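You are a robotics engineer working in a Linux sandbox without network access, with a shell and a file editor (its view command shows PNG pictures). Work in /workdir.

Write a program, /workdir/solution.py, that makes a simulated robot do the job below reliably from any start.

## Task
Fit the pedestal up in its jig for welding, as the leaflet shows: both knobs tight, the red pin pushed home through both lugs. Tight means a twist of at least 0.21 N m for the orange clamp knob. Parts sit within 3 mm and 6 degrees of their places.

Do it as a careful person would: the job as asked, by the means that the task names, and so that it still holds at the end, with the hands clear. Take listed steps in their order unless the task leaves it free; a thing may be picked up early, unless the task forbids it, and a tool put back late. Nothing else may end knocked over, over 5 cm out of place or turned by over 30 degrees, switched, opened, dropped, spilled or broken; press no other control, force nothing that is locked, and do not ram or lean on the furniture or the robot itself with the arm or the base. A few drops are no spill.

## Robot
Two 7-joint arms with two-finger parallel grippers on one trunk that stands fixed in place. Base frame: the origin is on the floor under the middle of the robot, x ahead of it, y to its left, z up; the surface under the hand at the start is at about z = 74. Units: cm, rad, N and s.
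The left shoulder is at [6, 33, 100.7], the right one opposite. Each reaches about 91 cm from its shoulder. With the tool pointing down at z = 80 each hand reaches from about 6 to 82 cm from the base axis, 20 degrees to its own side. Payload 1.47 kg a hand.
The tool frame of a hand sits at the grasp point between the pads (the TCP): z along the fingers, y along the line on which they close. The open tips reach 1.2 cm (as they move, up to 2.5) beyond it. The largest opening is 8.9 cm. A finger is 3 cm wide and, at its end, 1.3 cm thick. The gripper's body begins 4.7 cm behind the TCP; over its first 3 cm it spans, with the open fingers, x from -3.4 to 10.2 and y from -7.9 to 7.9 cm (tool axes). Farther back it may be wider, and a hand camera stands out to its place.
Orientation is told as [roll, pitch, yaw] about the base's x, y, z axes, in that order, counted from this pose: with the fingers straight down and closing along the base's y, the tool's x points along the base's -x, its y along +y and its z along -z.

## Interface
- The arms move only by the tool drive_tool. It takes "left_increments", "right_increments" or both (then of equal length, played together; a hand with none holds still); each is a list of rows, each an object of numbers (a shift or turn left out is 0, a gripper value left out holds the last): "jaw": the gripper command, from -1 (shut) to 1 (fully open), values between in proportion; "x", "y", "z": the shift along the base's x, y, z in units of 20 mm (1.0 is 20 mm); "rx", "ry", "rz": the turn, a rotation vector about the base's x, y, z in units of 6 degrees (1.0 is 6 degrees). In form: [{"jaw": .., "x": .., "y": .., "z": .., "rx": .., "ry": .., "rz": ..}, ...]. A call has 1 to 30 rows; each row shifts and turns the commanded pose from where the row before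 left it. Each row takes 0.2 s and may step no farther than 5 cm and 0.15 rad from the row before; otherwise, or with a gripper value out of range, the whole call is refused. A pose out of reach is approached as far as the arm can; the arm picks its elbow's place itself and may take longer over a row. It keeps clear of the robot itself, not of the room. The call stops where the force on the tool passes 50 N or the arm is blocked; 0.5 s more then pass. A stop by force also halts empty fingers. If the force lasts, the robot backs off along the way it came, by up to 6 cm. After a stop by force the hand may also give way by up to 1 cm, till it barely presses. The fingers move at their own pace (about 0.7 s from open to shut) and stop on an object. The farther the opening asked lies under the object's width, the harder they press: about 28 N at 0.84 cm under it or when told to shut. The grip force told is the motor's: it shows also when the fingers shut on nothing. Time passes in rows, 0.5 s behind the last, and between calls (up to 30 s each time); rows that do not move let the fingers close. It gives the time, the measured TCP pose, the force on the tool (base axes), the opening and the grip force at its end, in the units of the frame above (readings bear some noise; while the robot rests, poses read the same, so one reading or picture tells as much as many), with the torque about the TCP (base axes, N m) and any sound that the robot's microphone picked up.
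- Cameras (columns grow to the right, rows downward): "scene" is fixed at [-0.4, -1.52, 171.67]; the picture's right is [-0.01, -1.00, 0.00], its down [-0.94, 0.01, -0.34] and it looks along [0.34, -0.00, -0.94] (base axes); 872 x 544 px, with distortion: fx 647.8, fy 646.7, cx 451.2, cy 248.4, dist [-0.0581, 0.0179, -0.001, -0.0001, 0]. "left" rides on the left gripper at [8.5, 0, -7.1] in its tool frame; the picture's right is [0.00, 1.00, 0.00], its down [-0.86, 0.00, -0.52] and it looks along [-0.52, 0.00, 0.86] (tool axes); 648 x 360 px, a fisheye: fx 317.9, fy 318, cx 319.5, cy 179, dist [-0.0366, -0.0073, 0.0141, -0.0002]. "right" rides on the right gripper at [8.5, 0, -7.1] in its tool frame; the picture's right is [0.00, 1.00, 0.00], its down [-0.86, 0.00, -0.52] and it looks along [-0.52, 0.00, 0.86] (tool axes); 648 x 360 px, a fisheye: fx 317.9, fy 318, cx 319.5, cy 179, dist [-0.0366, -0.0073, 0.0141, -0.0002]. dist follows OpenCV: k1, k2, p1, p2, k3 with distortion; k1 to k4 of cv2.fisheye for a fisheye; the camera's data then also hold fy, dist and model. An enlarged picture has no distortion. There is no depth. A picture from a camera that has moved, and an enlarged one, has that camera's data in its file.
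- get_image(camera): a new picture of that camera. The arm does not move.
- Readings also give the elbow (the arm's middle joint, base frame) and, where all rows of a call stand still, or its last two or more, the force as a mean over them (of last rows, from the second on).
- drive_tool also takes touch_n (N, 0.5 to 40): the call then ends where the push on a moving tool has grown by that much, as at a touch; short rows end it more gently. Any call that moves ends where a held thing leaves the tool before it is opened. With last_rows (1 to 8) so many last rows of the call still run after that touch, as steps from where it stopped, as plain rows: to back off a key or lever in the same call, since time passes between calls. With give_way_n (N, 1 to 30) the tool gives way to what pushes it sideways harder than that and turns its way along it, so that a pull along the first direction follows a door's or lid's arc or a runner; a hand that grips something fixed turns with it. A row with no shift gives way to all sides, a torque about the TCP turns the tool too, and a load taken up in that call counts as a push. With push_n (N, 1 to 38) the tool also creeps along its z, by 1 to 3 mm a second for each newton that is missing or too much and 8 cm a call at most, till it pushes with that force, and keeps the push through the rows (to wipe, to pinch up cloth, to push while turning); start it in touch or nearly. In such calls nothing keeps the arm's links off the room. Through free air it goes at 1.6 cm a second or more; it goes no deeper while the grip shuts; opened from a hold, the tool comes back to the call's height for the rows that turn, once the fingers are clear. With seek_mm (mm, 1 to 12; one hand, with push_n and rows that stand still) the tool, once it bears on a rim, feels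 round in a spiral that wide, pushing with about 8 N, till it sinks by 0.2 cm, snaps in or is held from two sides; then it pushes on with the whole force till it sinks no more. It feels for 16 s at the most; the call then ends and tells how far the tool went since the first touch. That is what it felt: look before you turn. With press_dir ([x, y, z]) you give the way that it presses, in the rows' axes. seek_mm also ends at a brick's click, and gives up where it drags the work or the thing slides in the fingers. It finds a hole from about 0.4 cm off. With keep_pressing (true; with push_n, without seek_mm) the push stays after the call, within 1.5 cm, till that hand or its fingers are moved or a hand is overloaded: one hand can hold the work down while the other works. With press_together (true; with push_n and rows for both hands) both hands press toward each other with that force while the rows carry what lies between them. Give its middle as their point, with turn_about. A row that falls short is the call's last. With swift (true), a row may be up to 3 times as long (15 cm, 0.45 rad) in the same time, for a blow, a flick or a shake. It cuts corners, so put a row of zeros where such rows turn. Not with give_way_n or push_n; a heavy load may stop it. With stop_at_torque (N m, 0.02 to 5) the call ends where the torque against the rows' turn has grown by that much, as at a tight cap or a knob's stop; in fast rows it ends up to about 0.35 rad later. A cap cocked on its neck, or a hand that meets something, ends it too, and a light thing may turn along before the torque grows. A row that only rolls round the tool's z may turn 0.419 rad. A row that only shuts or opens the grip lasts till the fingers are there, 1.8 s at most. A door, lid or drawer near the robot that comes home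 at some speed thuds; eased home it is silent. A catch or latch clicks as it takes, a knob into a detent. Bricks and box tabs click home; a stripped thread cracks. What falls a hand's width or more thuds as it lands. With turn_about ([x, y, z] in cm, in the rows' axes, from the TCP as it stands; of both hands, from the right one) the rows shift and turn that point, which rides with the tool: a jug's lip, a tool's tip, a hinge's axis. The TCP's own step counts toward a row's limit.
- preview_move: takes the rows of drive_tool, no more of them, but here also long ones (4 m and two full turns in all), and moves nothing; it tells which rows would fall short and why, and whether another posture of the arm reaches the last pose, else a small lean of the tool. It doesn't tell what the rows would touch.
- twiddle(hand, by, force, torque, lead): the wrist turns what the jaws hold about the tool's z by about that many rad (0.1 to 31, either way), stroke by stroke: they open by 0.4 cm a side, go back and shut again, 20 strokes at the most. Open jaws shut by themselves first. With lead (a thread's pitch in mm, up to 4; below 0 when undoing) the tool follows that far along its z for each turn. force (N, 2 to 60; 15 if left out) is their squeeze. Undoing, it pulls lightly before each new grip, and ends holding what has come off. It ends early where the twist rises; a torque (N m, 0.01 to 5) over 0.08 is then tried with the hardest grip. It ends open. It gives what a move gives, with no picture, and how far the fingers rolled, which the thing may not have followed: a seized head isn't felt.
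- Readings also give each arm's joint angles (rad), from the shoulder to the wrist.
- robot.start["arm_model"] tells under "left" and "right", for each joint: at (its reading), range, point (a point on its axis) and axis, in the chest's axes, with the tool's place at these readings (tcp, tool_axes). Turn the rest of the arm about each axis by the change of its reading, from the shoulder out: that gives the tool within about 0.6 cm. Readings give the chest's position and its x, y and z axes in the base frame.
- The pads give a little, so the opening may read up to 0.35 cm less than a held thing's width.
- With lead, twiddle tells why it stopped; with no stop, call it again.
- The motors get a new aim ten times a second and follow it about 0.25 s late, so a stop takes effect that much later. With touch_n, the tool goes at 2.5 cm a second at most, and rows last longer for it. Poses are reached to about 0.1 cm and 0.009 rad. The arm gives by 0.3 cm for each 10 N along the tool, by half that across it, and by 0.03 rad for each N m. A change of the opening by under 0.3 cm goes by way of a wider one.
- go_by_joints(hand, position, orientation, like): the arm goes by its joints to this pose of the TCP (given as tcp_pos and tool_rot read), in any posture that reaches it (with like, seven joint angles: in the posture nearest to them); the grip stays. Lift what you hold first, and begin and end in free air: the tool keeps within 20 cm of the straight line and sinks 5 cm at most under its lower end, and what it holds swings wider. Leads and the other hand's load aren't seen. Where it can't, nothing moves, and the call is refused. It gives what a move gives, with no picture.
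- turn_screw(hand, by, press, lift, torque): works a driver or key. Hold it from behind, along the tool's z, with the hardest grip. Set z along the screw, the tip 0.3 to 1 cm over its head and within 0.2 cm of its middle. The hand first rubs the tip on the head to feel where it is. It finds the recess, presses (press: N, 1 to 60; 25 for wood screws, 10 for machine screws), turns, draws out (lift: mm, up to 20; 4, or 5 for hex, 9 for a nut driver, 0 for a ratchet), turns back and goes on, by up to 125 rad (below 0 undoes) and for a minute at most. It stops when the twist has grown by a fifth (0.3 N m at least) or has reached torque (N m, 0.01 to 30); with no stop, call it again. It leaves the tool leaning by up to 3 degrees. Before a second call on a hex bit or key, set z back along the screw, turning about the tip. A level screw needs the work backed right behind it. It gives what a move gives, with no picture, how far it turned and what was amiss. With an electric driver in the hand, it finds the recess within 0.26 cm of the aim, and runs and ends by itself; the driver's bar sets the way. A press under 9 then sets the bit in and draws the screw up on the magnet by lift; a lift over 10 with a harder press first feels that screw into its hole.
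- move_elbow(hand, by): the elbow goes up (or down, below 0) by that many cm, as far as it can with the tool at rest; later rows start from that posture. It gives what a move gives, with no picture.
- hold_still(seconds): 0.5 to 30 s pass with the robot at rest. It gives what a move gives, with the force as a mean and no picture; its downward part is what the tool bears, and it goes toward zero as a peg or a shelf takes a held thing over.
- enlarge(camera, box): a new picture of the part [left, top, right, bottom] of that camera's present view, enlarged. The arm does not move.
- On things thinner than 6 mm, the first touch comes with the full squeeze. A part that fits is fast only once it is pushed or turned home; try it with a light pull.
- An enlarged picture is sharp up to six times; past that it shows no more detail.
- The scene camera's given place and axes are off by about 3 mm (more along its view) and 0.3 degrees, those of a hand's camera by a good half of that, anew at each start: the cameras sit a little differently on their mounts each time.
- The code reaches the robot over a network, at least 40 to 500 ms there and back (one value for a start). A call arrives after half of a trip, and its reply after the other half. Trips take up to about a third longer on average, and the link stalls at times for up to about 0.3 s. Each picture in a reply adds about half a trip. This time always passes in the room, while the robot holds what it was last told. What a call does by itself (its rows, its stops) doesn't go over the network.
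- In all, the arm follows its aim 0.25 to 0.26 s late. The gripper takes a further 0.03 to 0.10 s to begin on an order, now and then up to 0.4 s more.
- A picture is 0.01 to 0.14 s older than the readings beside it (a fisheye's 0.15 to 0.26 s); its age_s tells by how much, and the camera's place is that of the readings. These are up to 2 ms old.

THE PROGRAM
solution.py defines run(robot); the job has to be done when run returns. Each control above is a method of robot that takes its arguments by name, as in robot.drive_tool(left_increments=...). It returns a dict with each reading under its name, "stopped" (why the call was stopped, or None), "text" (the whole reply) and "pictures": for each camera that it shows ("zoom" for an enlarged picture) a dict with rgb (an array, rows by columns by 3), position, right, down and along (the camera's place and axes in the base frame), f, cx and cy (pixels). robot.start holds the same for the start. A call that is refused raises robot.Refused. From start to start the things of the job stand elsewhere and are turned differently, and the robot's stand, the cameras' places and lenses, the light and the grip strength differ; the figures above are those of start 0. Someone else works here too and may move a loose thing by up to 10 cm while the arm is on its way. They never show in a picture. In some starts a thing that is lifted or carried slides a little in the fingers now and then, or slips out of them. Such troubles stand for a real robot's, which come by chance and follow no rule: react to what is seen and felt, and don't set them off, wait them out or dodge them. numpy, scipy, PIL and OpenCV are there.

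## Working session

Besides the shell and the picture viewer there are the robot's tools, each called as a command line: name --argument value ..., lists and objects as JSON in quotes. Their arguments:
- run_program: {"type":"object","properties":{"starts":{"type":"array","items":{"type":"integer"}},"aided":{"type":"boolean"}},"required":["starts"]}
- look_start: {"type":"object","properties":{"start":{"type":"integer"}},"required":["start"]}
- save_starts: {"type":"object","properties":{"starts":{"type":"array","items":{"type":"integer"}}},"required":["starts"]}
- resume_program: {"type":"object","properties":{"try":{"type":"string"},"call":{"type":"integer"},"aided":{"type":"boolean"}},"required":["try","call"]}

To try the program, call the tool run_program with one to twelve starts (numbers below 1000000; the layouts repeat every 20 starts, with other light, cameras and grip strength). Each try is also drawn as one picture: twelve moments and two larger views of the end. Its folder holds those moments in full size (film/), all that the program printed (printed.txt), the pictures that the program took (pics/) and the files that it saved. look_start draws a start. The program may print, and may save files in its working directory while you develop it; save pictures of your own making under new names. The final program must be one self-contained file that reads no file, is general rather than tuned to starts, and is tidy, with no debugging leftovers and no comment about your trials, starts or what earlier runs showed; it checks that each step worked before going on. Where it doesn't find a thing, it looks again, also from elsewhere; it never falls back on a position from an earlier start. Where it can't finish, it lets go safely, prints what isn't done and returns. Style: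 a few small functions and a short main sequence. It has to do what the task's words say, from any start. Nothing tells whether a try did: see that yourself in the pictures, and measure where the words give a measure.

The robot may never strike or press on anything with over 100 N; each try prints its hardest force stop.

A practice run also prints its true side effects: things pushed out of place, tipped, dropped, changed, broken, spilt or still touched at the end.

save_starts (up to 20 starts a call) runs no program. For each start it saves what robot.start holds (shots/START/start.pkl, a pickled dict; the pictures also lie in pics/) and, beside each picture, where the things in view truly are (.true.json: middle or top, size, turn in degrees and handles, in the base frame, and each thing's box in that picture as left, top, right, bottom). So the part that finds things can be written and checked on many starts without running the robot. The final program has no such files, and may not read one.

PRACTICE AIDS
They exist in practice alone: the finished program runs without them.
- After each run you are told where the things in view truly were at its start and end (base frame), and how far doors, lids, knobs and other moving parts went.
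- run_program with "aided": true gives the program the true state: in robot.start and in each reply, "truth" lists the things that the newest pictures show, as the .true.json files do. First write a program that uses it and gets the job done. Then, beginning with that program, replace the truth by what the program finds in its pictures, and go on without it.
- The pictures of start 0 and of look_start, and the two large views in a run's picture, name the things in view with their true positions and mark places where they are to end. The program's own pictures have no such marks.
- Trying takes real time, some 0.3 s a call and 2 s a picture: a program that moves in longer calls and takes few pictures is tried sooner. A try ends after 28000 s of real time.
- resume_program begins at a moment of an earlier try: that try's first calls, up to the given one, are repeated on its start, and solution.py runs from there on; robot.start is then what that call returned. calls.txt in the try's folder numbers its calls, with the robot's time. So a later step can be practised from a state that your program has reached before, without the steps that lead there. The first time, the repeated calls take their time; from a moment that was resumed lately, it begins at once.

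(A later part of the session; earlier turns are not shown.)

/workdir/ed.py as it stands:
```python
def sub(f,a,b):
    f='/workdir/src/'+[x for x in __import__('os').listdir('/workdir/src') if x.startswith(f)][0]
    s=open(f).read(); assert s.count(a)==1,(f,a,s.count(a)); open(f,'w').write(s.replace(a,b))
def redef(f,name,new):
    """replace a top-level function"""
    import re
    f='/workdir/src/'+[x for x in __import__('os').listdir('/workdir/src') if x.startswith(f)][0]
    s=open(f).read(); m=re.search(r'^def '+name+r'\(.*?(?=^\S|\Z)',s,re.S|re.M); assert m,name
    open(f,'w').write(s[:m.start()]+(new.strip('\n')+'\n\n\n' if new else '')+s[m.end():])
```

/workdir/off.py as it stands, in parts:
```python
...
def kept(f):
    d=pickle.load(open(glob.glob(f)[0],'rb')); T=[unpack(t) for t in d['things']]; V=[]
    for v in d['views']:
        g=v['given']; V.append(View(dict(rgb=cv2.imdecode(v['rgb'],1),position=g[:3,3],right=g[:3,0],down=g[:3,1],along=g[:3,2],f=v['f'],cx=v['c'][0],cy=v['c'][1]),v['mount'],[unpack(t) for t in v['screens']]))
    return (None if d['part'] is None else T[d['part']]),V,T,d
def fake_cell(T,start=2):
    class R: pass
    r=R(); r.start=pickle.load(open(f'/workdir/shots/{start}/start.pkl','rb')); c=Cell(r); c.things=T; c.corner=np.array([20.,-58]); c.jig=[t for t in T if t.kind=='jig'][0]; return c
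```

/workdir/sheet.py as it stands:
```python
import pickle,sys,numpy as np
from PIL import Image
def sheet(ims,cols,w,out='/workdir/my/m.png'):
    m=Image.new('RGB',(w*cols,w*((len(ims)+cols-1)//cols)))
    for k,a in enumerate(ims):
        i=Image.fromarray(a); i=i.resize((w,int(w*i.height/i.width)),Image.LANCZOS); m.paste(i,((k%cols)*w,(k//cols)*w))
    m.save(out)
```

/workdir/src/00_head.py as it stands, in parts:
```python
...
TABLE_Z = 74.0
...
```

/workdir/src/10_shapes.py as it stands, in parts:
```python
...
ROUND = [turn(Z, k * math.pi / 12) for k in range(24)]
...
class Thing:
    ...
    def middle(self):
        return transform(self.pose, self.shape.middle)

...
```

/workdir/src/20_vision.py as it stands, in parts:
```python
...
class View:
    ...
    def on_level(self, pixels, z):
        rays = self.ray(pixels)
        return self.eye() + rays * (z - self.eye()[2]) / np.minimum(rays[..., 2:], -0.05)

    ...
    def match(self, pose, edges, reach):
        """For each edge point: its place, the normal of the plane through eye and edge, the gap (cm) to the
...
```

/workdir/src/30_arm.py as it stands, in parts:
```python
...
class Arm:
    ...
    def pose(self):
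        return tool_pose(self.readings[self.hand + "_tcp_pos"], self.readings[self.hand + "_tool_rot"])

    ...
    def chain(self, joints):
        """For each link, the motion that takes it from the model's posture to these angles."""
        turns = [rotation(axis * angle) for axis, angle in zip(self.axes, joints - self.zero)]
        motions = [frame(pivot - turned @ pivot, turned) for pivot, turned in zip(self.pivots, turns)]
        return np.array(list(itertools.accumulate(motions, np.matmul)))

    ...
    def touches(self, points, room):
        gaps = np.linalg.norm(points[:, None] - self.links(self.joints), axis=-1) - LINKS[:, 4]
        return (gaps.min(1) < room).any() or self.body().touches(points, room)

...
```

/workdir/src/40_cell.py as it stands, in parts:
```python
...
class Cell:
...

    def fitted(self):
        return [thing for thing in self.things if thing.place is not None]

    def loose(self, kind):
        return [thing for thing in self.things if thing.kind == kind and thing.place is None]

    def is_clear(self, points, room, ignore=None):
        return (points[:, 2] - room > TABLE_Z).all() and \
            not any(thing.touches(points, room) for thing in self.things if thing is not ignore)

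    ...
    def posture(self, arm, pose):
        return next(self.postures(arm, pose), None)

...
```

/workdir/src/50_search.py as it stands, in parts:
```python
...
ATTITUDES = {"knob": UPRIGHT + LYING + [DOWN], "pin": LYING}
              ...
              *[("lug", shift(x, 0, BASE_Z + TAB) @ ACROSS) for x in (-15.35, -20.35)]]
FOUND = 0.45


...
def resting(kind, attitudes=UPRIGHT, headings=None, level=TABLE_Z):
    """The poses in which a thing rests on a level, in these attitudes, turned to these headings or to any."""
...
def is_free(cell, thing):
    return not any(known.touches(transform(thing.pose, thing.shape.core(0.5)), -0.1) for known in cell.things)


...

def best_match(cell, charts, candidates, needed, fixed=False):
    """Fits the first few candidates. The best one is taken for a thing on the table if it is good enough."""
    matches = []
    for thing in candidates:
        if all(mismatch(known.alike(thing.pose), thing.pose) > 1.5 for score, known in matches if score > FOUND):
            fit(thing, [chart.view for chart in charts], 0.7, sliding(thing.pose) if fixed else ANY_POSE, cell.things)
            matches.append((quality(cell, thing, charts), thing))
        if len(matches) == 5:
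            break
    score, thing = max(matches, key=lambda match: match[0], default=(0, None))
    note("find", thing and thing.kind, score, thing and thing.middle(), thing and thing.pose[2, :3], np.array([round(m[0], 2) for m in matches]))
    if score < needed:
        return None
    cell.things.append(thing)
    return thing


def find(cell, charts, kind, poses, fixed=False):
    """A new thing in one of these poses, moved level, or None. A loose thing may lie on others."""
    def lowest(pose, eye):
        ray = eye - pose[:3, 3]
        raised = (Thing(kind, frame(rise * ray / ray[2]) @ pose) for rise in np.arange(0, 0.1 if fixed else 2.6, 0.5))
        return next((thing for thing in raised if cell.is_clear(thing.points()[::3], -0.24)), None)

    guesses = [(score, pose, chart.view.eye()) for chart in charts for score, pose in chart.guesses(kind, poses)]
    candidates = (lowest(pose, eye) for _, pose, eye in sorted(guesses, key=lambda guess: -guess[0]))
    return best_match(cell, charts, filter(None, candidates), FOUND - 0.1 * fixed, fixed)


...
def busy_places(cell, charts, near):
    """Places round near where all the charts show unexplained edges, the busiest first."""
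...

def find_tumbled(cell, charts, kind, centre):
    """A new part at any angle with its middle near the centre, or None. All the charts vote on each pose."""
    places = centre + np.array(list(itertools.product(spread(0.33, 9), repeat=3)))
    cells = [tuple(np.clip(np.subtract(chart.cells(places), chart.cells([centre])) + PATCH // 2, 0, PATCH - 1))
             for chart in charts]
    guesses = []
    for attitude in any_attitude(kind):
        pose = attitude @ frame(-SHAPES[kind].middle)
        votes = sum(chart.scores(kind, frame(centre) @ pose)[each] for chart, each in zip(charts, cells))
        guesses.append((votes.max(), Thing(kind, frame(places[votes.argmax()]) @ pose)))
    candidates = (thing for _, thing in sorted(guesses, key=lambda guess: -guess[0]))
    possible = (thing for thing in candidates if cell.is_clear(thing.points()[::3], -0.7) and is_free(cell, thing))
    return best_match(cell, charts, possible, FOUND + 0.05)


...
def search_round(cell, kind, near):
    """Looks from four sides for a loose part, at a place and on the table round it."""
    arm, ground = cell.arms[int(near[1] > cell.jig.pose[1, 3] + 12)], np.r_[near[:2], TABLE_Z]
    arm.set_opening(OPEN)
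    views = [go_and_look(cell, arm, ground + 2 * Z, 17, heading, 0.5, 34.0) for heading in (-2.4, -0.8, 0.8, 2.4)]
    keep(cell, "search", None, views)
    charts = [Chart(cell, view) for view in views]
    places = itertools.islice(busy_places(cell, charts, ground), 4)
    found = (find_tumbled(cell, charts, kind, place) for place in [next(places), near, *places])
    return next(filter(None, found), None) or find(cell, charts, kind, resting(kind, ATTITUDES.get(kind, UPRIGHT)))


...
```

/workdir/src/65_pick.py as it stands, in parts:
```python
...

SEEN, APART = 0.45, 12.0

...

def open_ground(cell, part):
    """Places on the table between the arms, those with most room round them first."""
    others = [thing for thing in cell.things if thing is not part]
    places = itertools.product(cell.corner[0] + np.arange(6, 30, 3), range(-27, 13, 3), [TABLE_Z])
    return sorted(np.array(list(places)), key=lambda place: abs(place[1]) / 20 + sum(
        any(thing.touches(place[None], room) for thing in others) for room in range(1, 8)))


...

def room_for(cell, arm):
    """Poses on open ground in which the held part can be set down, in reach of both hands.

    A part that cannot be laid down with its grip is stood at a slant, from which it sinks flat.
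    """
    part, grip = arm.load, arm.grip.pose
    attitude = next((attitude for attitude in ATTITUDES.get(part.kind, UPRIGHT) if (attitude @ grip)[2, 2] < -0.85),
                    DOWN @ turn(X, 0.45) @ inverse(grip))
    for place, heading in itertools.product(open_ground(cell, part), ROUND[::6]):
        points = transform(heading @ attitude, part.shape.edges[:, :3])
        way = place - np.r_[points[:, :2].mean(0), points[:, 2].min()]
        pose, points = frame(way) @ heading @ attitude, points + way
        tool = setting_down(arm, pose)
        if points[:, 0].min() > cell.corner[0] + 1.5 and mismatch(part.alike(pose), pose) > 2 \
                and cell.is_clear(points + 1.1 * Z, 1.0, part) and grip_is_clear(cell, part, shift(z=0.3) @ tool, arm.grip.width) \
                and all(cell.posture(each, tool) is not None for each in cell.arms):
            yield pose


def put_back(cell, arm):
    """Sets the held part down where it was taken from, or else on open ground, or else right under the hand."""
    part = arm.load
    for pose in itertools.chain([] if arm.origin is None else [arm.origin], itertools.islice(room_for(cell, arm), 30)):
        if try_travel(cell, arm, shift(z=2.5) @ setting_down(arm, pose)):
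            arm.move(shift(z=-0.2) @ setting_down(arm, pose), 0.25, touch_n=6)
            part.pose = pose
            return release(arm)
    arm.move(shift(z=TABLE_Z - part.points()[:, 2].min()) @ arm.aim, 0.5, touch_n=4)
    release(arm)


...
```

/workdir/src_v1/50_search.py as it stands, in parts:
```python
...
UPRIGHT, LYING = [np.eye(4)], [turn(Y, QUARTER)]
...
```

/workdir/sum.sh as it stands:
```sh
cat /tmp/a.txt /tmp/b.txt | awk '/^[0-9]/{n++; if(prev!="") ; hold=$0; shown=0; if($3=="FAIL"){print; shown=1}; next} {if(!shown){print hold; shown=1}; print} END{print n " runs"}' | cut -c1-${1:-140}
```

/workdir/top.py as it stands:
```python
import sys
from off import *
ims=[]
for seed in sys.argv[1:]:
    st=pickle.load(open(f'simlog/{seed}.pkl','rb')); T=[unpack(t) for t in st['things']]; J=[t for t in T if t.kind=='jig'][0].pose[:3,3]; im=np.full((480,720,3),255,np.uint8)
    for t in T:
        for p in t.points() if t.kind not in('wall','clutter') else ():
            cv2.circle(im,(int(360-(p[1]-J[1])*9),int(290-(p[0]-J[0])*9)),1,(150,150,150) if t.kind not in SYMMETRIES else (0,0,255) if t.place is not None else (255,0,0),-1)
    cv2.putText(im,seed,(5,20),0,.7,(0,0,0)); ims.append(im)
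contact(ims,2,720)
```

```bash
cd /workdir && grep -h refused runs/03*/notes.txt | sed 's/  */ /g' | cut -c1-330 | head -20; grep -c "no route" runs/03[1-5]*/notes.txt; sed -n 1,200p sim.py
```

```text
#481 t1220 c218 refused left [25.364 -7.499 82.5 ] [ 0.66 0.059 0. 2.521 -1.588 -0.592 -0.717]
#481 t1220 c220 refused left [25.364 -7.499 82.5 ] [ 0.661 0.091 0. 2.555 -1.488 -0.594 -0.837]
#481 t1220 c221 refused left [ 22.089 -12.426 82.5 ] [ 1.439 0.091 0. 2.709 0.584 -0.478 -1.834]
#386 t1093 c367 refused left [31. -3.325 81.026] [ 0.856 0.022 0. 2.586 1.793 0.495 -2.371]
#386 t1093 c368 refused left [31. -9.325 81.026] [ 0.965 0.21 0. 2.408 1.934 0.447 -2.424]
#386 t1093 c368 refused left [ 31. -15.325 81.026] [ 1.056 0.333 0. 2.232 1.936 0.384 -2.342]
#386 t1093 c369 refused left [ 31. -21.325 81.026] [ 1.129 0.46 0. 2.046 1.88 0.324 -2.218]
#386 t1093 c370 refused left [31. -3.325 85.026] [ 0.86 -0.041 0. 2.6 1.701 0.486 -2.265]
#386 t1093 c370 refused left [31. 2.675 81.026] [ 0.701 -0.079 0. 2.724 1.694 0.577 -2.413]
#386 t1093 c371 refused left [31. -9.325 85.026] [ 0.976 0.093 0. 2.439 1.766 0.416 -2.228]
#386 t1093 c372 refused left [31. 5.675 81.026] [ 0.606 -0.136 0. 2.786 1.612 0.622 -2.415]
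#387 t1101 c373 refused left [29.717 -9.652 81.026] [ 1.055 0.225 0. 2.72 -0.02 -0.592 0.005]
#387 t1101 c374 refused left [ 31. -15.325 85.026] [ 1.066 0.227 0. 2.267 1.77 0.358 -2.154]
#387 t1101 c374 refused left [34. -3.325 81.026] [ 0.782 0.142 0. 2.504 1.776 0.54 -2.426]
#387 t1101 c375 refused left [31.013 -3.325 85.023] [ 0.619 0.124 0. 2.442 1.288 0.952 -1.739]
#107 t262 c192 refused right [ 16.555 -28.245 98.758] [ 0.423 -1.442 0. 2.833 0.001 1.751 2.765] [ 0.447 -1.162 0.349 2.735 0.319 1.546 -1.758] it found no way there; nothing moved
runs/031_start115/notes.txt:8
runs/031_start116/notes.txt:0
runs/031_start118/notes.txt:10
runs/031_start119/notes.txt:0
runs/032_start100/notes.txt:409
runs/032_start101/notes.txt:0
runs/032_start102/notes.txt:63
runs/032_start103/notes.txt:99
runs/032_start104/notes.txt:2
runs/032_start106/notes.txt:4
runs/033_start108/notes.txt:34
runs/033_start111/notes.txt:25
runs/034_start108/notes.txt:0
runs/035_start108/notes.txt:0
"""Kinematic dry run of the planning. sim.py first last [drop probability] [-v]"""
import off,sys,traceback,copy
from off import *
LOG=[]
def note(*a):
    if a[0] in ('drive',): return
    s=' '.join(str(np.round(x,2)) if isinstance(x,(np.ndarray,float)) else str(x) for x in a); LOG.append(s+' @%.0f'%time.process_time() if a[0] in ('travel','no route') else s)
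    if a[0]=='SETBACK' and 'slipped' not in s and R.first: R.first=False; pickle.dump(dict(corner=R.cell.corner,things=[dict(kind=t.kind,pose=t.pose,place=t.place,box=None if t.kind in SHAPES else [(p.low,p.high) for p in t.shape.prisms]) for t in R.cell.things]),open(f'simlog/{R.seed}.pkl','wb'))
    if a[0]=='SETBACK': LOG[-1]+=' '+'<'.join(f.name for f in traceback.extract_tb(a[1].__traceback__)[::-1])
    if a[0]=='SETBACK' and 'slipped' not in s and LOG.count(LOG[-1])>=3: raise KeyboardInterrupt
    if '-v' in sys.argv and a[0] not in ('pin','in hand','down','shut','lowered','placed','inspected'): print('   %.0f'%time.process_time(),s[:150])
off.note=note
STATES=[f for f in sorted(glob.glob('runs/*/state_00.pkl')) if '029'<=f[5:8]<='032' or f.startswith('runs/022_start5')]
class Robot:
    class Refused(Exception): pass
    def __init__(s,start): s.start=pickle.load(open(f'shots/{start}/start.pkl','rb')); s.expect=None; s.t=0; s.calls=0; s.busy=None
    def attach(s,cell):
        s.cell=cell; s.arm={a.hand:a for a in cell.arms}; s.pose={h:a.pose for h,a in s.arm.items()}; s.q={h:a.joints for h,a in s.arm.items()}; s.w={h:a.width for h,a in s.arm.items()}
    def reply(s,stopped=None):
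        r=dict(stopped=stopped,text='',t=s.t); s.calls+=1; r['fingers rolled']=0
        for h in s.arm: r.update({h+'_tcp_pos':s.pose[h][:3,3],h+'_tool_rot':tool_angles(s.pose[h]),h+'_width':s.w[h],h+'_joint angles':s.q[h],h+'_mean force':np.zeros(3),h+'_force':np.zeros(3),h+'_ft_torque':np.zeros(3)})
        return r
    def check(s,h):
        a=s.arm[h]; P=transform(s.pose[h],gripper(round(s.w[h],1))[1]); L=a.links(s.q[h])
        for t in s.cell.things:
            if t is not a.load and t is not s.busy and t.kind!='pin' and t.touches(P,-0.35): note('HIT hand',h,t.kind,s.pose[h][:3,3],where())
            if t.touches(L,LINKS[:,4]-0.5): note('HIT link',h,t.kind,where())
        if P[:,2].min()<TABLE_Z-0.5: note('HIT table',h,where())
        if s.cell.other(a).touches(np.vstack([L,P]),np.r_[LINKS[:,4],np.zeros(len(P))]-0.3): note('HIT arms',h,where())
    def drive_tool(s,touch_n=None,push_n=None,**k):
        h=[h for h in s.arm if h+'_increments' in k][0]; stopped=None; z0=s.pose[h][2,3]; bad=False
        for i,row in enumerate(k[h+'_increments']):
            if 'jaw' in row:
                w=(row['jaw']+1)*OPEN/2
                s.w[h]=s.expect if s.expect and w<s.expect else w
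                continue
            d=np.array([row[c] for c in ('x','y','z')])*2; r=np.array([row[c] for c in ('rx','ry','rz')])*math.radians(6)
            assert np.linalg.norm(d)<=5 and np.linalg.norm(r)<=0.15
            if touch_n==3 and z0-s.pose[h][2,3]>=APPROACH-0.01: stopped='touch'; break
            s.pose[h]=frame(s.pose[h][:3,3]+d,rotation(r)@s.pose[h][:3,:3]); q=s.arm[h].solve(s.pose[h],s.q[h]); s.t+=.2
            if q is None: bad=True
            else: s.q[h]=q
        if bad: note('HIT reach',h,s.pose[h][:3,3],s.q[h],where())
        s.check(h)
        return s.reply(stopped)
    def go_by_joints(s,hand,position,orientation,like):
        s.pose[hand]=tool_pose(position,orientation); s.q[hand]=np.array(like); s.t+=4; a=s.arm[hand]; s.check(hand)
        if a.load and s.rng.random()<s.p and s.drops<3:
            s.drops+=1; s.w[hand]=0; at=transform(s.pose[hand]@inverse(a.grip.pose),a.load.shape.middle)
            if a.origin is not None: u=s.rng.choice([0,s.rng.random(),1]); at=u*at+(1-u)*transform(a.origin,a.load.shape.middle)
            s.truth=scatter(s.cell,a.load,at,3,s.rng,False); note('DROP',a.load.kind,s.truth.middle(),s.truth.pose[2,:3])
        return s.reply()
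    def hold_still(s,seconds): s.t+=seconds; return s.reply()
    def twiddle(s,**k): return s.reply('twist')
    def enlarge(s,**k): return dict(s.reply(),pictures=dict(zoom=None))
def where(): return '<'.join(f.name for f in traceback.extract_stack()[::-1] if f.filename=='<string>' and f.name not in ('call','drive','move','<genexpr>'))[:50]
def heights(cell,skip,c):
    g=np.dstack(np.meshgrid(c[0]+np.arange(-12,12,.2),c[1]+np.arange(-12,12,.2),indexing='ij')).reshape(-1,2); H=np.full(len(g),TABLE_Z)
    for t in cell.things:
        if t is skip or t.kind in ('wall',) or np.linalg.norm(t.middle()[:2]-c[:2])>t.shape.radius+17: continue
        T=t.points(); T=T if len(T) else transform(t.pose,[t.shape.low,t.shape.high]); m=((g>T[:,:2].min(0)-.3)&(g<T[:,:2].max(0)+.3)).all(1); inv=inverse(t.pose)
        for z in np.arange(TABLE_Z+.1,min(T[:,2].max()+.1,92),.2) if m.any() else ():
            loc=transform(inv,np.c_[g[m],np.full(m.sum(),z)]); ins=np.min([p.distance(loc) for p in t.shape.prisms],0)<0.03
            i=np.flatnonzero(m)[ins]; H[i]=np.maximum(H[i],z+.1)
    return H.reshape(120,120)
def settle(cell,part,att,c):
    H=heights(cell,part,c); P=np.vstack([surface(p,.35) for p in part.shape.prisms]+[part.shape.edges[:,:3]])-part.shape.middle
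    def z(t):
        Q=P@(rotation([*t,0])@att).T; i=np.round((Q[:,:2]+12)/.2).astype(int); return (H[i[:,0],i[:,1]]-Q[:,2]).max()
    t=np.zeros(2)
    for step in (.15,.05,.015):
        for _ in range(12):
            n=min([t]+[t+step*np.array([math.cos(a),math.sin(a)]) for a in np.arange(16)*math.pi/8],key=lambda u:z(u)+1e-3*np.linalg.norm(u-t))
            if n is t: break
            t=n
    return frame((c[0],c[1],z(t)),rotation([*t,0])@att)@frame(-part.shape.middle)
def scatter(cell,part,at,sigma,rng,upright):
    while True:
        c=at[:2]+rng.normal(size=2)*sigma; atts=UPRIGHT if upright else ATTITUDES.get(part.kind,FLIPS[:2]); sigma*=1.05
        if c[0]<cell.corner[0]+2 or c[1]<cell.corner[1]+5 or c[0]>cell.jig.pose[0,3]+22: continue
        t=Thing(part.kind,settle(cell,part,(turn(Z,rng.random()*6.3)@atts[rng.integers(len(atts))])[:3,:3],c))
        if t.points()[:,2].min()<TABLE_Z+1.5 and not(upright and (t.pose[2,2]<(.99 if part.kind=='knob' else .9) or any(o.touches(t.points(),.3) for o in cell.things if o is not part and o.kind in SYMMETRIES))): return t
class FakeView:
    def __init__(s,*a): pass
off.View=FakeView; off.fit=lambda *a,**k:.8; off.support=lambda *a,**k:.8; off.Chart=lambda *a:None; off.busy_places=lambda c,ch,n:iter([n]*4)
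def ft(cell,*a): cell.things.append(R.truth); return R.truth
def fd(cell,charts,kind,*a):
    J=cell.jig.pose[:3,3]; t=Thing(kind,shift(J[0]+3.4,J[1]-24,75.2)@turn(Y,-QUARTER)); cell.things.append(t); return t
off.find=fd
off.find_tumbled=ft
_take=off.take
def take(part,grasp):
    R.expect=grasp.grip.width; R.busy=part
    try: _take(part,grasp)
    finally: R.expect=None
off.take=take
_drag=off.drag_free
def drag(cell,part):
    R.busy=part; _drag(cell,part); rest(cell,part)
off.drag_free=drag
def rest(cell,part):
    atts=[a[:3,:3] for a in ATTITUDES.get(part.kind,FLIPS[:2])]; A=part.pose[:3,:3]
    up=max([a[2] for a in atts]+([unit(A[2]*(1,1,0))] if part.kind in ('knob','pin') else []),key=lambda u:u@A[2])
    part.pose=settle(cell,part,tipping(A@up,Z)@A,part.middle())
_put=off.put_back
def put(cell,arm):
    part=arm.load; o=arm.origin; _put(cell,arm); note('PUT',part.kind,part.middle())
    if o is None or mismatch(o,part.pose)>.5: rest(cell,part)
off.put_back=put
_slide=off.slide_pin
off.slide_pin=lambda c,a,s,u,e:_slide(c,a,s,u-(0,0,1.5),e)
def trial(seed,p):
    global R
    rng=np.random.default_rng(seed); f=STATES[seed%len(STATES)]; st=pickle.load(open(f,'rb')); R=Robot(int(f.split('start')[1].split('/')[0])%20); R.rng=rng; R.p=p; R.drops=0; R.first=True; R.seed=seed; LOG.clear()
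    def survey(cell):
        R.attach(cell); cell.corner=st['corner']; cell.things=[unpack(t) for t in st['things']]; cell.jig=[t for t in cell.things if t.kind=='jig'][0]
        for a in cell.arms[::-1]: park(cell,a)
        J=cell.jig.pose[:3,3]
        for t in cell.things if seed>=len(STATES) else ():
            if t.kind in ('knob','top plate','foot plate') and rng.random()<.7:
                t.pose=scatter(cell,t,t.middle(),5,rng,True).pose; note('MOVED',t.kind,t.middle(),t.pose[2,:3])
    off.survey=survey; t0=time.process_time(); out=[]; off.print=lambda s:out.append(s[:70])
    import signal
    def late(*a): raise TimeoutError
    signal.signal(signal.SIGVTALRM,late); signal.setitimer(signal.ITIMER_VIRTUAL,170)
    try: off.run(R)
    except KeyboardInterrupt: out.append('REPEATS')
    except TimeoutError: out.append('TIMEOUT '+where())
    except Exception: out.append(traceback.format_exc()[-500:])
    signal.setitimer(signal.ITIMER_VIRTUAL,0); open(f'simlog/{seed}.txt','w').write('\n'.join(LOG)+'\n')
    odd=[l[:120] for l in LOG if l.startswith(('SETBACK','HIT','DROP','PUT')) and 'slipped' not in l]; odd=list(dict.fromkeys(odd))
    bad=out or any(l.startswith(('SETB','HIT')) for l in odd)
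    print(seed,f[5:-13],'FAIL' if out else 'ok','%.0fs'%(time.process_time()-t0),R.calls,'drops',R.drops,'drags',sum(l.startswith('dragged') for l in LOG),*out,*(['\n      '+l for l in odd[:7]] if bad else []),flush=True)
if __name__=='__main__':
    for seed in (range(int(sys.argv[1]),int(sys.argv[2])) if sys.argv[1]!='list' else map(int,sys.argv[2].split(','))): trial(seed,float(sys.argv[3]))
```

```bash
cd /workdir && cat > /tmp/e.py <<'EOF'
from ed import *
sub('50', '''def find_tumbled(cell, charts, kind, centre):''', '''def could_rest(cell, thing):
    """Whether the thing is about on top of something that can bear it."""
    points = thing.points()[::3]
    return cell.is_clear(points, -0.7) and not cell.is_clear(points - Z, 0.5, *cell.loose("leaflet"))


def find_tumbled(cell, charts, kind, centre):''')
sub('50', '''if cell.is_clear(thing.points()[::3], -0.7) and is_free(cell, thing))''', '''if could_rest(cell, thing) and is_free(cell, thing))''')
EOF
PYTHONPATH=. python3 /tmp/e.py; cat t30.py | head -40; cat t23.py | head -30; ls runs/*/k*search* | wc -l
```

```text
import sys,off
from off import *
from collections import Counter
p,V,T,d=kept(sys.argv[1]); cell=fake_cell(T); print(p.middle(),p.pose[2,:3])
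place=[pl for k,pl in PLACES if k==p.kind][0]; seat=seat_for(cell,p.kind,place)
C=Counter(); ok=[]
def why(tool,width):
    for back,w in [(0,width+GAP),(0,width),(1,width+GAP),(2.5,width+GAP),(5,width+GAP)]:
        _,pts,room=gripper(round(w,1)); P=transform(tool@shift(z=-back),pts)
        if (P[:,2]-room<=TABLE_Z).any(): return 'table'
        for t in T:
            if t is not p:
                if t.touches(P[room<0.3],room[room<0.3]): return t.kind+' finger'
                if t.touches(P,room): return t.kind+' body'
for grip,sym,aside in itertools.product(grips(p.kind),SYMMETRIES[p.kind],spread(0.27,1)):
    tool=p.pose@sym@grip.pose@shift(y=aside)
    if tool[2,2]<-0.7:
        w=why(tool,grip.width)
        if not w:
            po=[a.hand for a in cell.arms if all(cell.posture(a,tool@shift(z=-b)) is not None for b in (0,5))]
            w='free '+str(po)+str([a.hand for a in cell.arms if a.hand in po and seating(cell,a,p,grip,seat) is not None]); ok.append((round(grip.cost,2),w,np.array(tool_angles(tool)).round(2)))
        C[w]+=1
print(C); print(*sorted(ok,key=lambda o:o[0])[:6],sep='\n')
import off,sys
from off import *
off.note=lambda *a: print('  %.0f'%time.process_time(),*[round(float(x),2) if isinstance(x,(float,np.floating)) else x for x in a])
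ims=[]; found=[]
for f in sorted(glob.glob(f'runs/{sys.argv[1]}*/k*drop*')):
    p,V,T,d=kept(f); T.remove(p); T+=found; cell=fake_cell(T); cell.corner=np.array([cell.jig.pose[0,3]-17,cell.jig.pose[1,3]-45])
    it=iter(V); off.go_and_look=lambda *a: next(it); cell.arms[0].set_opening=cell.arms[1].set_opening=lambda w:None
    print(p.kind); t=search_round(cell,p.kind,np.r_[p.pose[:2,3],74])
    if t:
        found.append(t); V=kept(f)[1]; ims+=[draw(v,[t],cell.things,crop=1.8,up=2) for v in V[1:3]]
contact(ims,6,300)
43
```

```bash
cd /workdir && cat off.py
```

```text
import pickle,glob,time
from sheet import sheet as contact
exec(''.join(open(f).read() for f in sorted(glob.glob('/workdir/src/[0-9]*.py'))))
np.set_printoptions(precision=3,suppress=True,linewidth=170)
def draw(view,things,screens=(),up=1,crop=None):
    im=cv2.resize(view.rgb,None,fx=up,fy=up,interpolation=cv2.INTER_CUBIC)
    allp=[]
    for t in things:
        e=sights(t,[view],screens)[0][1]; p,px,d,n=view.contour(t.pose,e); _,_,g,w,s=view.match(t.pose,e,.03)
        ok=w*np.exp(-.5*(g/np.hypot(.04,.7*s))**2)>.5; allp.append(px)
        for (u,v),o in zip((px+.5)*up-.5,ok): cv2.circle(im,(int(u*16),int(v*16)),14,(0,255,0) if o else (255,0,255),-1,cv2.LINE_AA,4)
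    if crop and len(allp[0]):
        p=np.vstack(allp)*up; c=(p.min(0)+p.max(0))/2; r=int((p.max(0)-p.min(0)).max()/2*crop)
        im=cv2.getRectSubPix(im,(2*r,2*r),tuple(map(float,c)))
    return im
def note(*a): pass
def keep(*a): pass
def unpack(d):
    t=Thing(d['kind'],d['pose'],d['box'] and Shape(*[block(*b) for b in d['box']])); t.place=d['place']; return t
def kept(f):
    d=pickle.load(open(glob.glob(f)[0],'rb')); T=[unpack(t) for t in d['things']]; V=[]
    for v in d['views']:
        g=v['given']; V.append(View(dict(rgb=cv2.imdecode(v['rgb'],1),position=g[:3,3],right=g[:3,0],down=g[:3,1],along=g[:3,2],f=v['f'],cx=v['c'][0],cy=v['c'][1]),v['mount'],[unpack(t) for t in v['screens']]))
    return (None if d['part'] is None else T[d['part']]),V,T,d
def fake_cell(T,start=2):
    class R: pass
    r=R(); r.start=pickle.load(open(f'/workdir/shots/{start}/start.pkl','rb')); c=Cell(r); c.things=T; c.corner=np.array([20.,-58]); c.jig=[t for t in T if t.kind=='jig'][0]; return c
```

```bash
cd /workdir && cat > t41.py <<'EOF'
import off,sys
from off import *
out=[]
off.note=lambda *a: out.append('%.2f'%a[2])
for f in sorted(glob.glob('runs/03*/k*search*'))[int(sys.argv[1])::2]:
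    p,V,T,d=kept(f); cell=fake_cell(T); cell.corner=np.array([cell.jig.pose[0,3]-17,cell.jig.pose[1,3]-45])
    L=[l.split() for l in open(f.rsplit('/',1)[0]+'/notes.txt') if l.startswith('#%d '%d['call']) and ' find ' in l]
    kind=next((l[4]+(' plate' if l[4] in('foot','top') else '') for l in L if l[4]!='None'),None)
    if not kind: continue
    near=np.mean([v.on_level(np.array(v.rgb.shape[1::-1])/2,TABLE_Z+2) for v in V],0)
    it=iter(V); off.go_and_look=lambda *a: next(it); cell.arms[0].set_opening=cell.arms[1].set_opening=lambda w:None
    out.clear(); t0=time.process_time(); t=search_round(cell,kind,near)
    print(f[5:22],kind,out,t and t.middle().round(1),'%.0fs'%(time.process_time()-t0),'| was',[l[5+(' ' in kind)] for l in L],' '.join(L[-1][6:10])[:28],flush=True)
EOF
python3 t41.py 0 > /tmp/a.txt 2>&1 & python3 t41.py 1 > /tmp/b.txt 2>&1; wait; cat /tmp/a.txt /tmp/b.txt
```

```text
030_start30/k014_ knob ['0.00', '0.75'] [ 39.1 -34.9  75.6] 21s | was ['0', '0', '0.758'] [ 39.088 -34.944 75.56
030_start35/k037_ web ['0.73'] [45.3 12.  74.5] 25s | was ['0.731'] [45.312 12.025 74.438] [0.02
030_start35/k078_ rib ['0.31', '0.31', '0.29', '0.34', '0.54'] [33.6 -4.6 78.4] 100s | was ['0.223', '0.424', '0.548'] [33.599 -4.085 78.281] [
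030_start37/k012_ knob ['0.06', '0.05', '0.00', '0.74'] [ 31.2 -26.9  75.5] 32s | was ['0.079', '0', '0.734'] [ 31.229 -26.873 75.493]
031_start116/k040 rib ['0.13', '0.68'] [ 57.1 -25.4  75.6] 43s | was ['0.244', '0.686'] [ 57.103 -25.371 75.55
032_start102/k012 knob ['0.00', '0.45', '0.76'] [ 23.9 -17.3  75.6] 33s | was ['0', '0.752'] [ 23.913 -17.267 75.567]
032_start102/k057 top plate ['0.35', '0.00', '0.71'] [ 37.5 -13.3  82.8] 68s | was ['0.420', '0.711'] 0.711 [ 37.466 -13.272
032_start103/k024 knob ['0.10', '0.05', '0.10', '0.11', '0.69'] [ 37.3 -22.5  75.6] 51s | was ['0.102', '0.047', '0.104', '0.107', '0.694'] [ 37.363 -22.482 75.611]
033_start108/k024 web ['0.10', '0.48', '0.75'] [47.1  6.7 74.4] 66s | was ['0.170', '0.242', '0.757'] [47.057 6.741 74.392] [
033_start111/k062 lug ['0.72'] [ 31.  -13.5  74.3] 22s | was ['0.719'] [ 31.029 -13.466 74.294]
034_start108/k044 lug ['0.74'] [50.9 -6.7 75.6] 21s | was ['0.743'] [50.885 -6.661 75.611] [-0.0
030_start35/k020_ knob ['0.63'] [ 25.5 -26.1  75.7] 13s | was ['0.624'] [ 25.512 -26.124 75.635]
030_start35/k072_ top plate ['0.36', '0.37', '0.38', '0.12', '0.74'] [36.9 -3.  82.3] 114s | was ['0', '0.305', '0.033', '0.345', '0.077'] 0.077 [41.358 -2.837 76.161]
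030_start35/k082_ web ['0.32', '0.00', '0.31', '0.00', '0.00', '0.16'] None 110s | was ['0.310', '0.309', '0.286', '0', '0.326'] [35.88 -3.828 77.905] [-0.09
031_start116/k012 knob ['0.10', '0.73'] [ 35.4 -35.4  75.5] 23s | was ['0.067', '0.730'] [ 35.326 -35.336 75.545]
032_start100/k009 foot plate ['0.80'] [37.1 -3.1 76.6] 28s | was ['0.795'] 0.795 [37.057 -3.08 76.641]
032_start102/k046 rib ['0.00', '0.61'] [ 52.6 -13.4  76.8] 37s | was ['0.330', '0.628'] [ 52.575 -13.403 76.802]
032_start103/k007 foot plate ['0.66'] [44.4 -1.4 75.6] 28s | was ['0.659'] 0.659 [44.368 -1.357 75.613]
032_start103/k049 knob ['0.68'] [ 38.1 -22.6  75.6] 11s | was ['0.669'] [ 38.135 -22.558 75.578]
033_start108/k032 web ['0.16', '0.17', '0.66'] [47.6 10.  74.5] 63s | was ['0.185', '0.177', '0.654'] [47.574 10.06 74.552] [
034_start108/k040 lug ['0.00', '0.64'] [ 52.9 -19.   76.8] 35s | was ['0.476', '0.649'] [ 52.883 -18.986 76.803]
035_start108/k003 web ['0.75'] [47.1 16.  74.4] 23s | was ['0.755'] [47.052 15.978 74.402] [
```

```bash
cd /workdir && cat > /tmp/e.py <<'EOF'
from ed import *
sub('50', '''def best_match(cell, charts, candidates, needed, fixed=False):
    """Fits the first few candidates. The best one is taken for a thing on the table if it is good enough."""''',
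'''def best_match(cell, charts, candidates, fixed=False):
    """Fits the first few candidates. Returns the best one's quality, and that one."""''')
sub('50', '''    if score < needed:
        return None
    cell.things.append(thing)
    return thing
''', '''    return score, thing
''')
sub('50', '''    return best_match(cell, charts, filter(None, candidates), FOUND - 0.1 * fixed, fixed)
''', '''    score, thing = best_match(cell, charts, filter(None, candidates), fixed)
    return cell.add(thing) if score > FOUND - 0.1 * fixed else None
''')
sub('50', '''def find_tumbled(cell, charts, kind, centre):
    """A new part at any angle with its middle near the centre, or None. All the charts vote on each pose."""''',
'''def match_tumbled(cell, charts, kind, centre):
    """The best match for a part at any angle with its middle near the centre. All the charts vote on each pose."""''')
sub('50', '''    possible = (thing for thing in candidates if could_rest(cell, thing) and is_free(cell, thing))
    return best_match(cell, charts, possible, FOUND + 0.05)
''', '''    return best_match(cell, charts, (thing for thing in candidates if could_rest(cell, thing) and is_free(cell, thing)))
''')
sub('50', '''    places = itertools.islice(busy_places(cell, charts, ground), 4)
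    found = (find_tumbled(cell, charts, kind, place) for place in [next(places), near, *places])
    return next(filter(None, found), None) or find(cell, charts, kind, resting(kind, ATTITUDES.get(kind, UPRIGHT)))
''', '''    places, matches = itertools.islice(busy_places(cell, charts, ground), 4), []
    for place in [next(places), near, *places]:
        matches.append(match_tumbled(cell, charts, kind, place))
        if matches[-1][0] > CERTAIN:
            break
    score, part = max(matches, key=lambda match: match[0])
    return cell.add(part) if score > LIKELY else find(cell, charts, kind, resting(kind, ATTITUDES.get(kind, UPRIGHT)))
''')
sub('50', 'FOUND = 0.45\n', 'FOUND, LIKELY, CERTAIN = 0.45, 0.5, 0.6\n')
sub('40', '''    def fitted(self):''', '''    def add(self, thing):
        self.things.append(thing)
        return thing

    def fitted(self):''')
EOF
PYTHONPATH=. python3 /tmp/e.py && grep -n "things.append" src/*.py; sed -i 's/^def ft(cell,\*a): cell.things.append(R.truth); return R.truth/def ft(cell,*a): return .8,R.truth/; s/^off.find_tumbled=ft/off.match_tumbled=ft/' sim.py; sed -i 's/cell\.things\.append(/cell.add(/' src/50_search.py; grep -n "cell.add" src/*.py | cut -c1-150
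(python3 sim.py 200 216 0.09 > /tmp/a.txt 2>&1 &) ; (python3 sim.py 216 232 0.09 > /tmp/b.txt 2>&1 &) ; sleep 560; sh sum.sh
```

```text
src/40_cell.py:24:        self.things.append(thing)
src/50_search.py:228:    cell.things.append(wall(cell.corner[1]))
src/50_search.py:239:        cell.things.append(Thing("clutter", np.eye(4), Shape(block(low, high + height * Z))))
src/50_search.py:260:    cell.things.append(leaflet)
src/50_search.py:319:        cell.things.append(Thing("pin rest", frame(foot) @ turn(Z, math.atan2(*-pin.pose[1::-1, 2]))))
src/50_search.py:129:    return cell.add(thing) if score > FOUND - 0.1 * fixed else None
src/50_search.py:193:    return cell.add(part) if score > LIKELY else find(cell, charts, kind, resting(kind, ATTITUDES.get(kind, UPRIGHT)))
src/50_search.py:228:    cell.add(wall(cell.corner[1]))
src/50_search.py:239:        cell.add(Thing("clutter", np.eye(4), Shape(block(low, high + height * Z))))
src/50_search.py:260:    cell.add(leaflet)
src/50_search.py:319:        cell.add(Thing("pin rest", frame(foot) @ turn(Z, math.atan2(*-pin.pose[1::-1, 2]))))
221 029_start10 FAIL 170s 488 drops 2 drags 2 REPEATS 
      DROP knob [ 34.04 -16.22  75.48] [-0.92 -0.18  0.34] 
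      PUT top plate [ 47.28 -12.87  75.4 ] 
      DROP rib [ 38.64 -17.06  77.73] [0.   0.88 0.47] 
      SETBACK there is no room to grasp the top plate drag_free<drag<pick_up<fit_part<assemble
17 runs
```

```bash
cd /workdir && grep -vE "^(travel|sits|in hand|down|shut|lowered|placed|inspected|pin)" simlog/221.txt | cut -c1-130 | uniq -c | head -60; python3 top.py 221
```

```text
      1 MOVED foot plate [32.53  4.45 75.42] [-0.08  0.15  0.99]
      1 MOVED top plate [ 47.28 -12.87  75.74] [-0.08  0.25  0.96]
      1 MOVED knob [ 40.19 -34.64  75.6 ] [0. 0. 1.]
      1 MOVED knob [ 36.56 -20.46  77.  ] [0. 0. 1.]
      1 located knob [ 36.56 -20.46  76.93] 0.8
      1 over knob [ 36.56 -20.46  76.94] 0.8
      1 grasp right 0.0 [0.0, -1.2246467991473532e-16, -2.0434683375748164]
      1 DROP knob [ 34.04 -16.22  75.48] [-0.92 -0.18  0.34]
      1 SETBACK the knob slipped out of the fingers check_load<settle<swing<try_travel<put_back<put<clear_jig<assemble
      1 located top plate [ 47.28 -12.87  75.74] 0.8
      1 over top plate [ 47.28 -12.87  75.74] 0.8
      1 grasp right 0.7 [0.2568717017755971, -0.015283404079694137, 1.2460157322244023]
      1 PUT top plate [ 47.28 -12.87  75.4 ]
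      1 located foot plate [32.53  4.45 75.42] 0.8
      1 over foot plate [32.53  4.45 75.42] 0.8
      1 grasp right 0.6 [0.14609802437255304, 0.07695831590105358, -2.0522727066807924]
      1 located knob [ 40.19 -34.64  75.61] 0.8
      1 over knob [ 40.19 -34.64  75.6 ] 0.8
      1 grasp right 0.0 [0.0, -1.2246467991473532e-16, 2.644039446644744]
      1 twiddle twist 0 [ 41.99 -26.02  81.1 ]
      1 located knob [ 34.04 -16.22  75.48] 0.8
      1 no route left [ 30.99 -19.62  80.93] @292
      1 no route left [ 30.78 -19.45  80.91] @292
      1 no route left [ 30.99 -19.62  80.93] @293
      1 no route left [ 30.78 -19.45  80.91] @293
      1 dragged [-2.  0.  0.] 5 [ 32.04 -16.22  79.77] [0. 0. 0.]
      1 located knob [ 32.04 -16.22  75.48] 0.8
      1 over knob [ 32.04 -16.22  75.48] 0.8
      1 grasp left 1.82 [-0.11417315300858562, -0.008388454997352255, -2.25795379192258]
      1 meeting [31.12 -8.08 79.7 ] [0.11226716170453643, -0.6124244500694112, -1.635515440546975] [0.11226716203090682, 0.612424454190014
      1 grasp right 1.0 [0.1122671620309068, 0.6124244541900139, -1.5060772124750719]
      1 no route left [29.06 -4.71 99.67] @298
      1 no route left [32.76 -1.93 99.67] @298
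      1 no route left [26.17 -8.31 99.67] @298
      1 no route left [37.03 -0.15 99.67] @298
      1 no route left [ 24.26 -12.52  99.67] @298
      1 no route left [41.6   0.51 99.67] @298
      1 no route left [ 23.45 -17.07  99.67] @298
      1 twiddle twist 0 [ 41.95 -10.02  82.3 ]
      1 located web [57.47 -9.01 77.46] 0.8
      1 over web [57.47 -9.01 77.45] 0.8
      1 grasp right 0.0 [1.9071610366720227e-10, 6.843263781895152e-10, -1.5715496376191085]
      1 located web [57.48  2.99 77.46] 0.8
      1 over web [57.48  2.99 77.45] 0.8
      1 grasp right 0.0 [1.9071610366720227e-10, 6.843263781895152e-10, -1.5715496376191085]
      1 located rib [ 57.46 -23.51  76.91] 0.8
      1 over rib [ 57.46 -23.51  76.9 ] 0.8
      1 grasp right 0.0 [1.9071603129840127e-10, 6.843263972880965e-10, -1.5715496376191085]
      1 located rib [ 57.46 -18.51  76.91] 0.8
      1 over rib [ 57.46 -18.51  76.9 ] 0.8
      1 grasp right 0.0 [1.9071603129840127e-10, 6.843263972880965e-10, -1.5715496376191085]
      1 DROP rib [ 38.64 -17.06  77.73] [0.   0.88 0.47]
      1 SETBACK the rib slipped out of the fingers check_load<settle<swing<try_travel<travel<hover<insert<fit_part<assemble
      1 located rib [ 38.64 -17.06  77.73] 0.8
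      1 dragged [-3.  0.  0.] 7 [ 35.64 -17.06  82.31] [0. 0. 0.]
      1 located rib [ 35.64 -17.06  75.31] 0.8
      1 over rib [ 35.64 -17.06  75.31] 0.8
      1 grasp left 1.7 [-0.05074644675928436, 0.27666410174343403, 3.0050989335456477]
      1 meeting [31.   -7.32 79.15] [3.2695222436074167e-09, 0.7353981633974482, 1.5707963299223466] [3.269522243607417e-09, -0.7353981633
      1 grasp right 0.0 [3.269522243607418e-09, -0.735398163397449, 1.5707963255354163]
```

View /workdir/my/m.png

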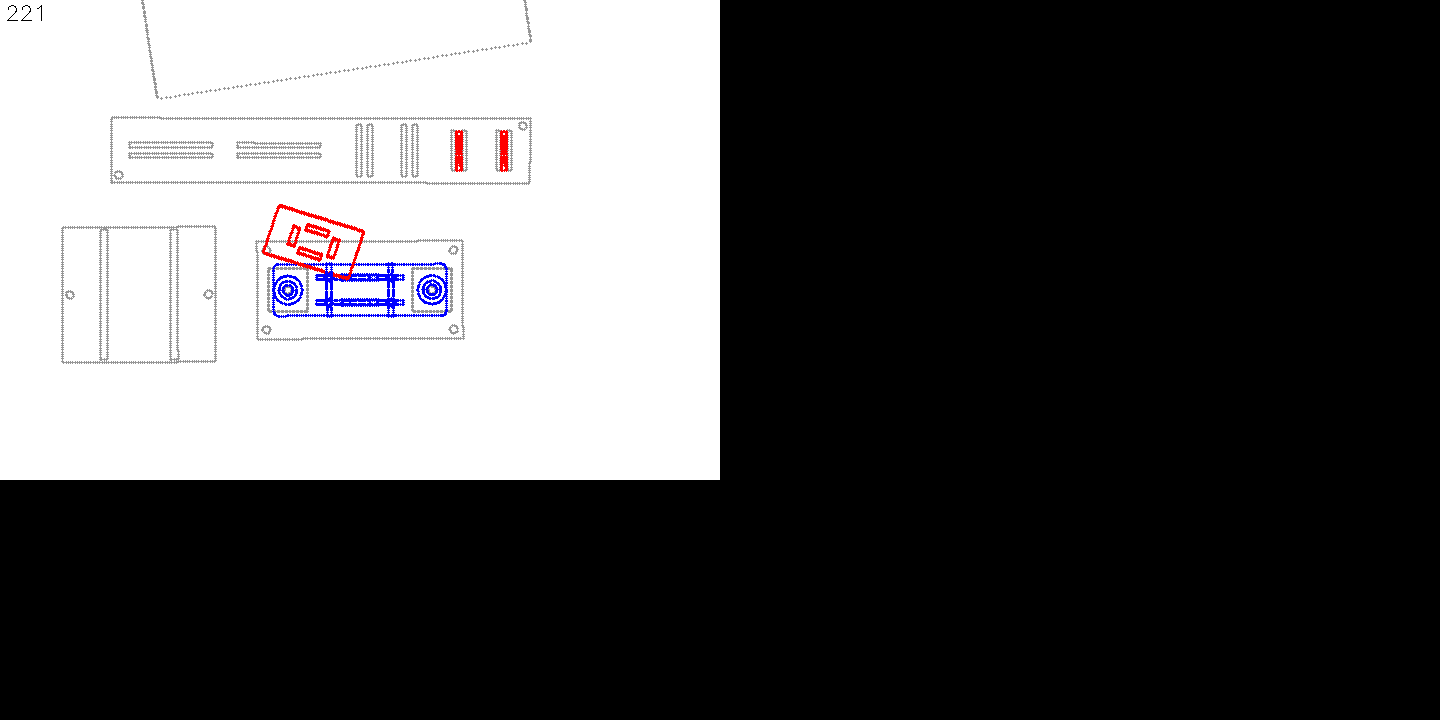

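```bash
cd /workdir && sleep 200; cat > /tmp/e.py <<'EOF'
from ed import *
redef('65','open_ground','''def open_ground(cell, part, y=BETWEEN_ARMS):
    """Places on the table to either side of this y, those with most room round them first."""
    others = [thing for thing in cell.things if thing is not part]
    places = itertools.product(cell.corner[0] + np.arange(6, 30, 3), y + np.arange(-21, 19, 3), [TABLE_Z])
    return sorted(np.array(list(places)), key=lambda place: abs(place[1]) / 20 + sum(
        any(thing.touches(place[None], room) for thing in others) for room in range(1, 8)))
''')
sub('65','SEEN, APART = 0.45, 12.0','SEEN, APART, BETWEEN_ARMS = 0.45, 12.0, -6.0')
sub('65','''def room_for(cell, arm):
    """Poses on open ground in which the held part can be set down, in reach of both hands.
''','''def room_for(cell, arm, y, arms):
    """Poses on open ground round this y in which the held part can be set down, in reach of all these arms.
''')
sub('65','itertools.product(open_ground(cell, part), ROUND[::6])','itertools.product(open_ground(cell, part, y), ROUND[::6])')
sub('65','all(cell.posture(each, tool) is not None for each in cell.arms)','all(cell.posture(each, tool) is not None for each in arms)')
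sub('65','''    part = arm.load
    for pose in itertools.chain([] if arm.origin is None else [arm.origin], itertools.islice(room_for(cell, arm), 30)):
''','''    part, shared, own = arm.load, room_for(cell, arm, BETWEEN_ARMS, cell.arms), room_for(cell, arm, 20 * arm.side, [arm])
    for pose in itertools.chain([arm.origin] * (arm.origin is not None), itertools.islice(shared, 20), itertools.islice(own, 20)):
''')
EOF
PYTHONPATH=. python3 /tmp/e.py; sleep 300; sh sum.sh
```

```text
221 029_start10 FAIL 170s 488 drops 2 drags 2 REPEATS 
      DROP knob [ 34.04 -16.22  75.48] [-0.92 -0.18  0.34] 
      PUT top plate [ 47.28 -12.87  75.4 ] 
      DROP rib [ 38.64 -17.06  77.73] [0.   0.88 0.47] 
      SETBACK there is no room to grasp the top plate drag_free<drag<pick_up<fit_part<assemble
224 029_start14 ok 56s 705 drops 3 drags 0 
      PUT knob [31.  -6.  75.6] 
      DROP rib [ 51.85 -19.66  75.2 ] [ 0.33 -0.    0.94] 
      HIT reach left [ 31.91   3.63 104.58] [ 0.51 -0.58  0.    2.54  0.88  1.   -3.02] try_travel<go_to_view<watch<hover<inse 
      DROP top plate [59.18 15.98 74.3 ] [-0.  0. -1.] 
      DROP lug [ 54.6  -26.85  75.62] [ 0.19 -0.55 -0.82]
228 030_start35 FAIL 58s 526 drops 3 drags 0 REPEATS 
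      DROP knob [ 32.32 -15.76  75.6 ] [0. 0. 1.] 
      DROP lug [ 57.33 -11.02  74.55] [ 0.1  -0.05 -0.99] 
      DROP lug [33.47 -2.21 77.7 ] [ 0.45 -0.89  0.  ] 
      SETBACK there is no room to grasp the lug drag_free<drag<pick_up<fit_part<assemble
229 030_start36 ok 97s 680 drops 3 drags 1 
      DROP foot plate [ 40.24 -17.52  77.85] [-0.06  0.59 -0.81] 
      HIT reach right [ 39.6  -17.5   79.11] [-0.   -0.02  0.35  2.72 -1.7   0.17 -2.79] take<seize<pick_up<fit_part<assemble< 
      HIT reach right [ 39.6  -17.5   84.11] [ 0.05 -0.28  0.35  2.86 -0.91  0.14  2.77] try_travel<travel<hover<insert<fit_pa 
      DROP knob [48.06 -8.11 76.9 ] [-0.3   0.2  -0.93] 
      DROP rib [ 44.73 -29.42  75.93] [0.08 0.6  0.79]
32 runs
```

```bash
cd /workdir && (python3 sim.py list 221 0.09 > /tmp/a.txt 2>&1 &); python3 top.py 228; cat t38.py; sleep 120; cat /tmp/a.txt
```

```text
import sys
from off import *
from collections import Counter
st=pickle.load(open(f'simlog/{sys.argv[1]}.pkl','rb')); T=[unpack(t) for t in st['things']]; cell=fake_cell(T); cell.corner=st['corner']
kind=sys.argv[2]; part=[t for t in cell.loose(kind) if abs(t.pose[2,2])<.9 or kind!='knob'][0]; seat=cell.jig.pose@[p for k,p in PLACES if k==kind][0]
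L=list(itertools.islice(lifts(cell,part,cell.arms),8)); print(part.middle(),[(g.arm.hand,round(g.grip.cost,2)) for g in L])
for g in L[:2]:
    g.arm.load,g.arm.grip=part,g.grip; tk=list(takeovers(kind,g.grip)); o=cell.other(g.arm)
    print(g.grip.pose.round(2)[:3], len(tk),[seating(cell,o,part,k,seat) is not None for k in tk][:5])
    t=time.time(); print(len(list(itertools.islice(meetings(cell,g.arm,o,seat),3))),time.time()-t); g.arm.load=None
221 029_start10 ok 81s 716 drops 3 drags 2
```

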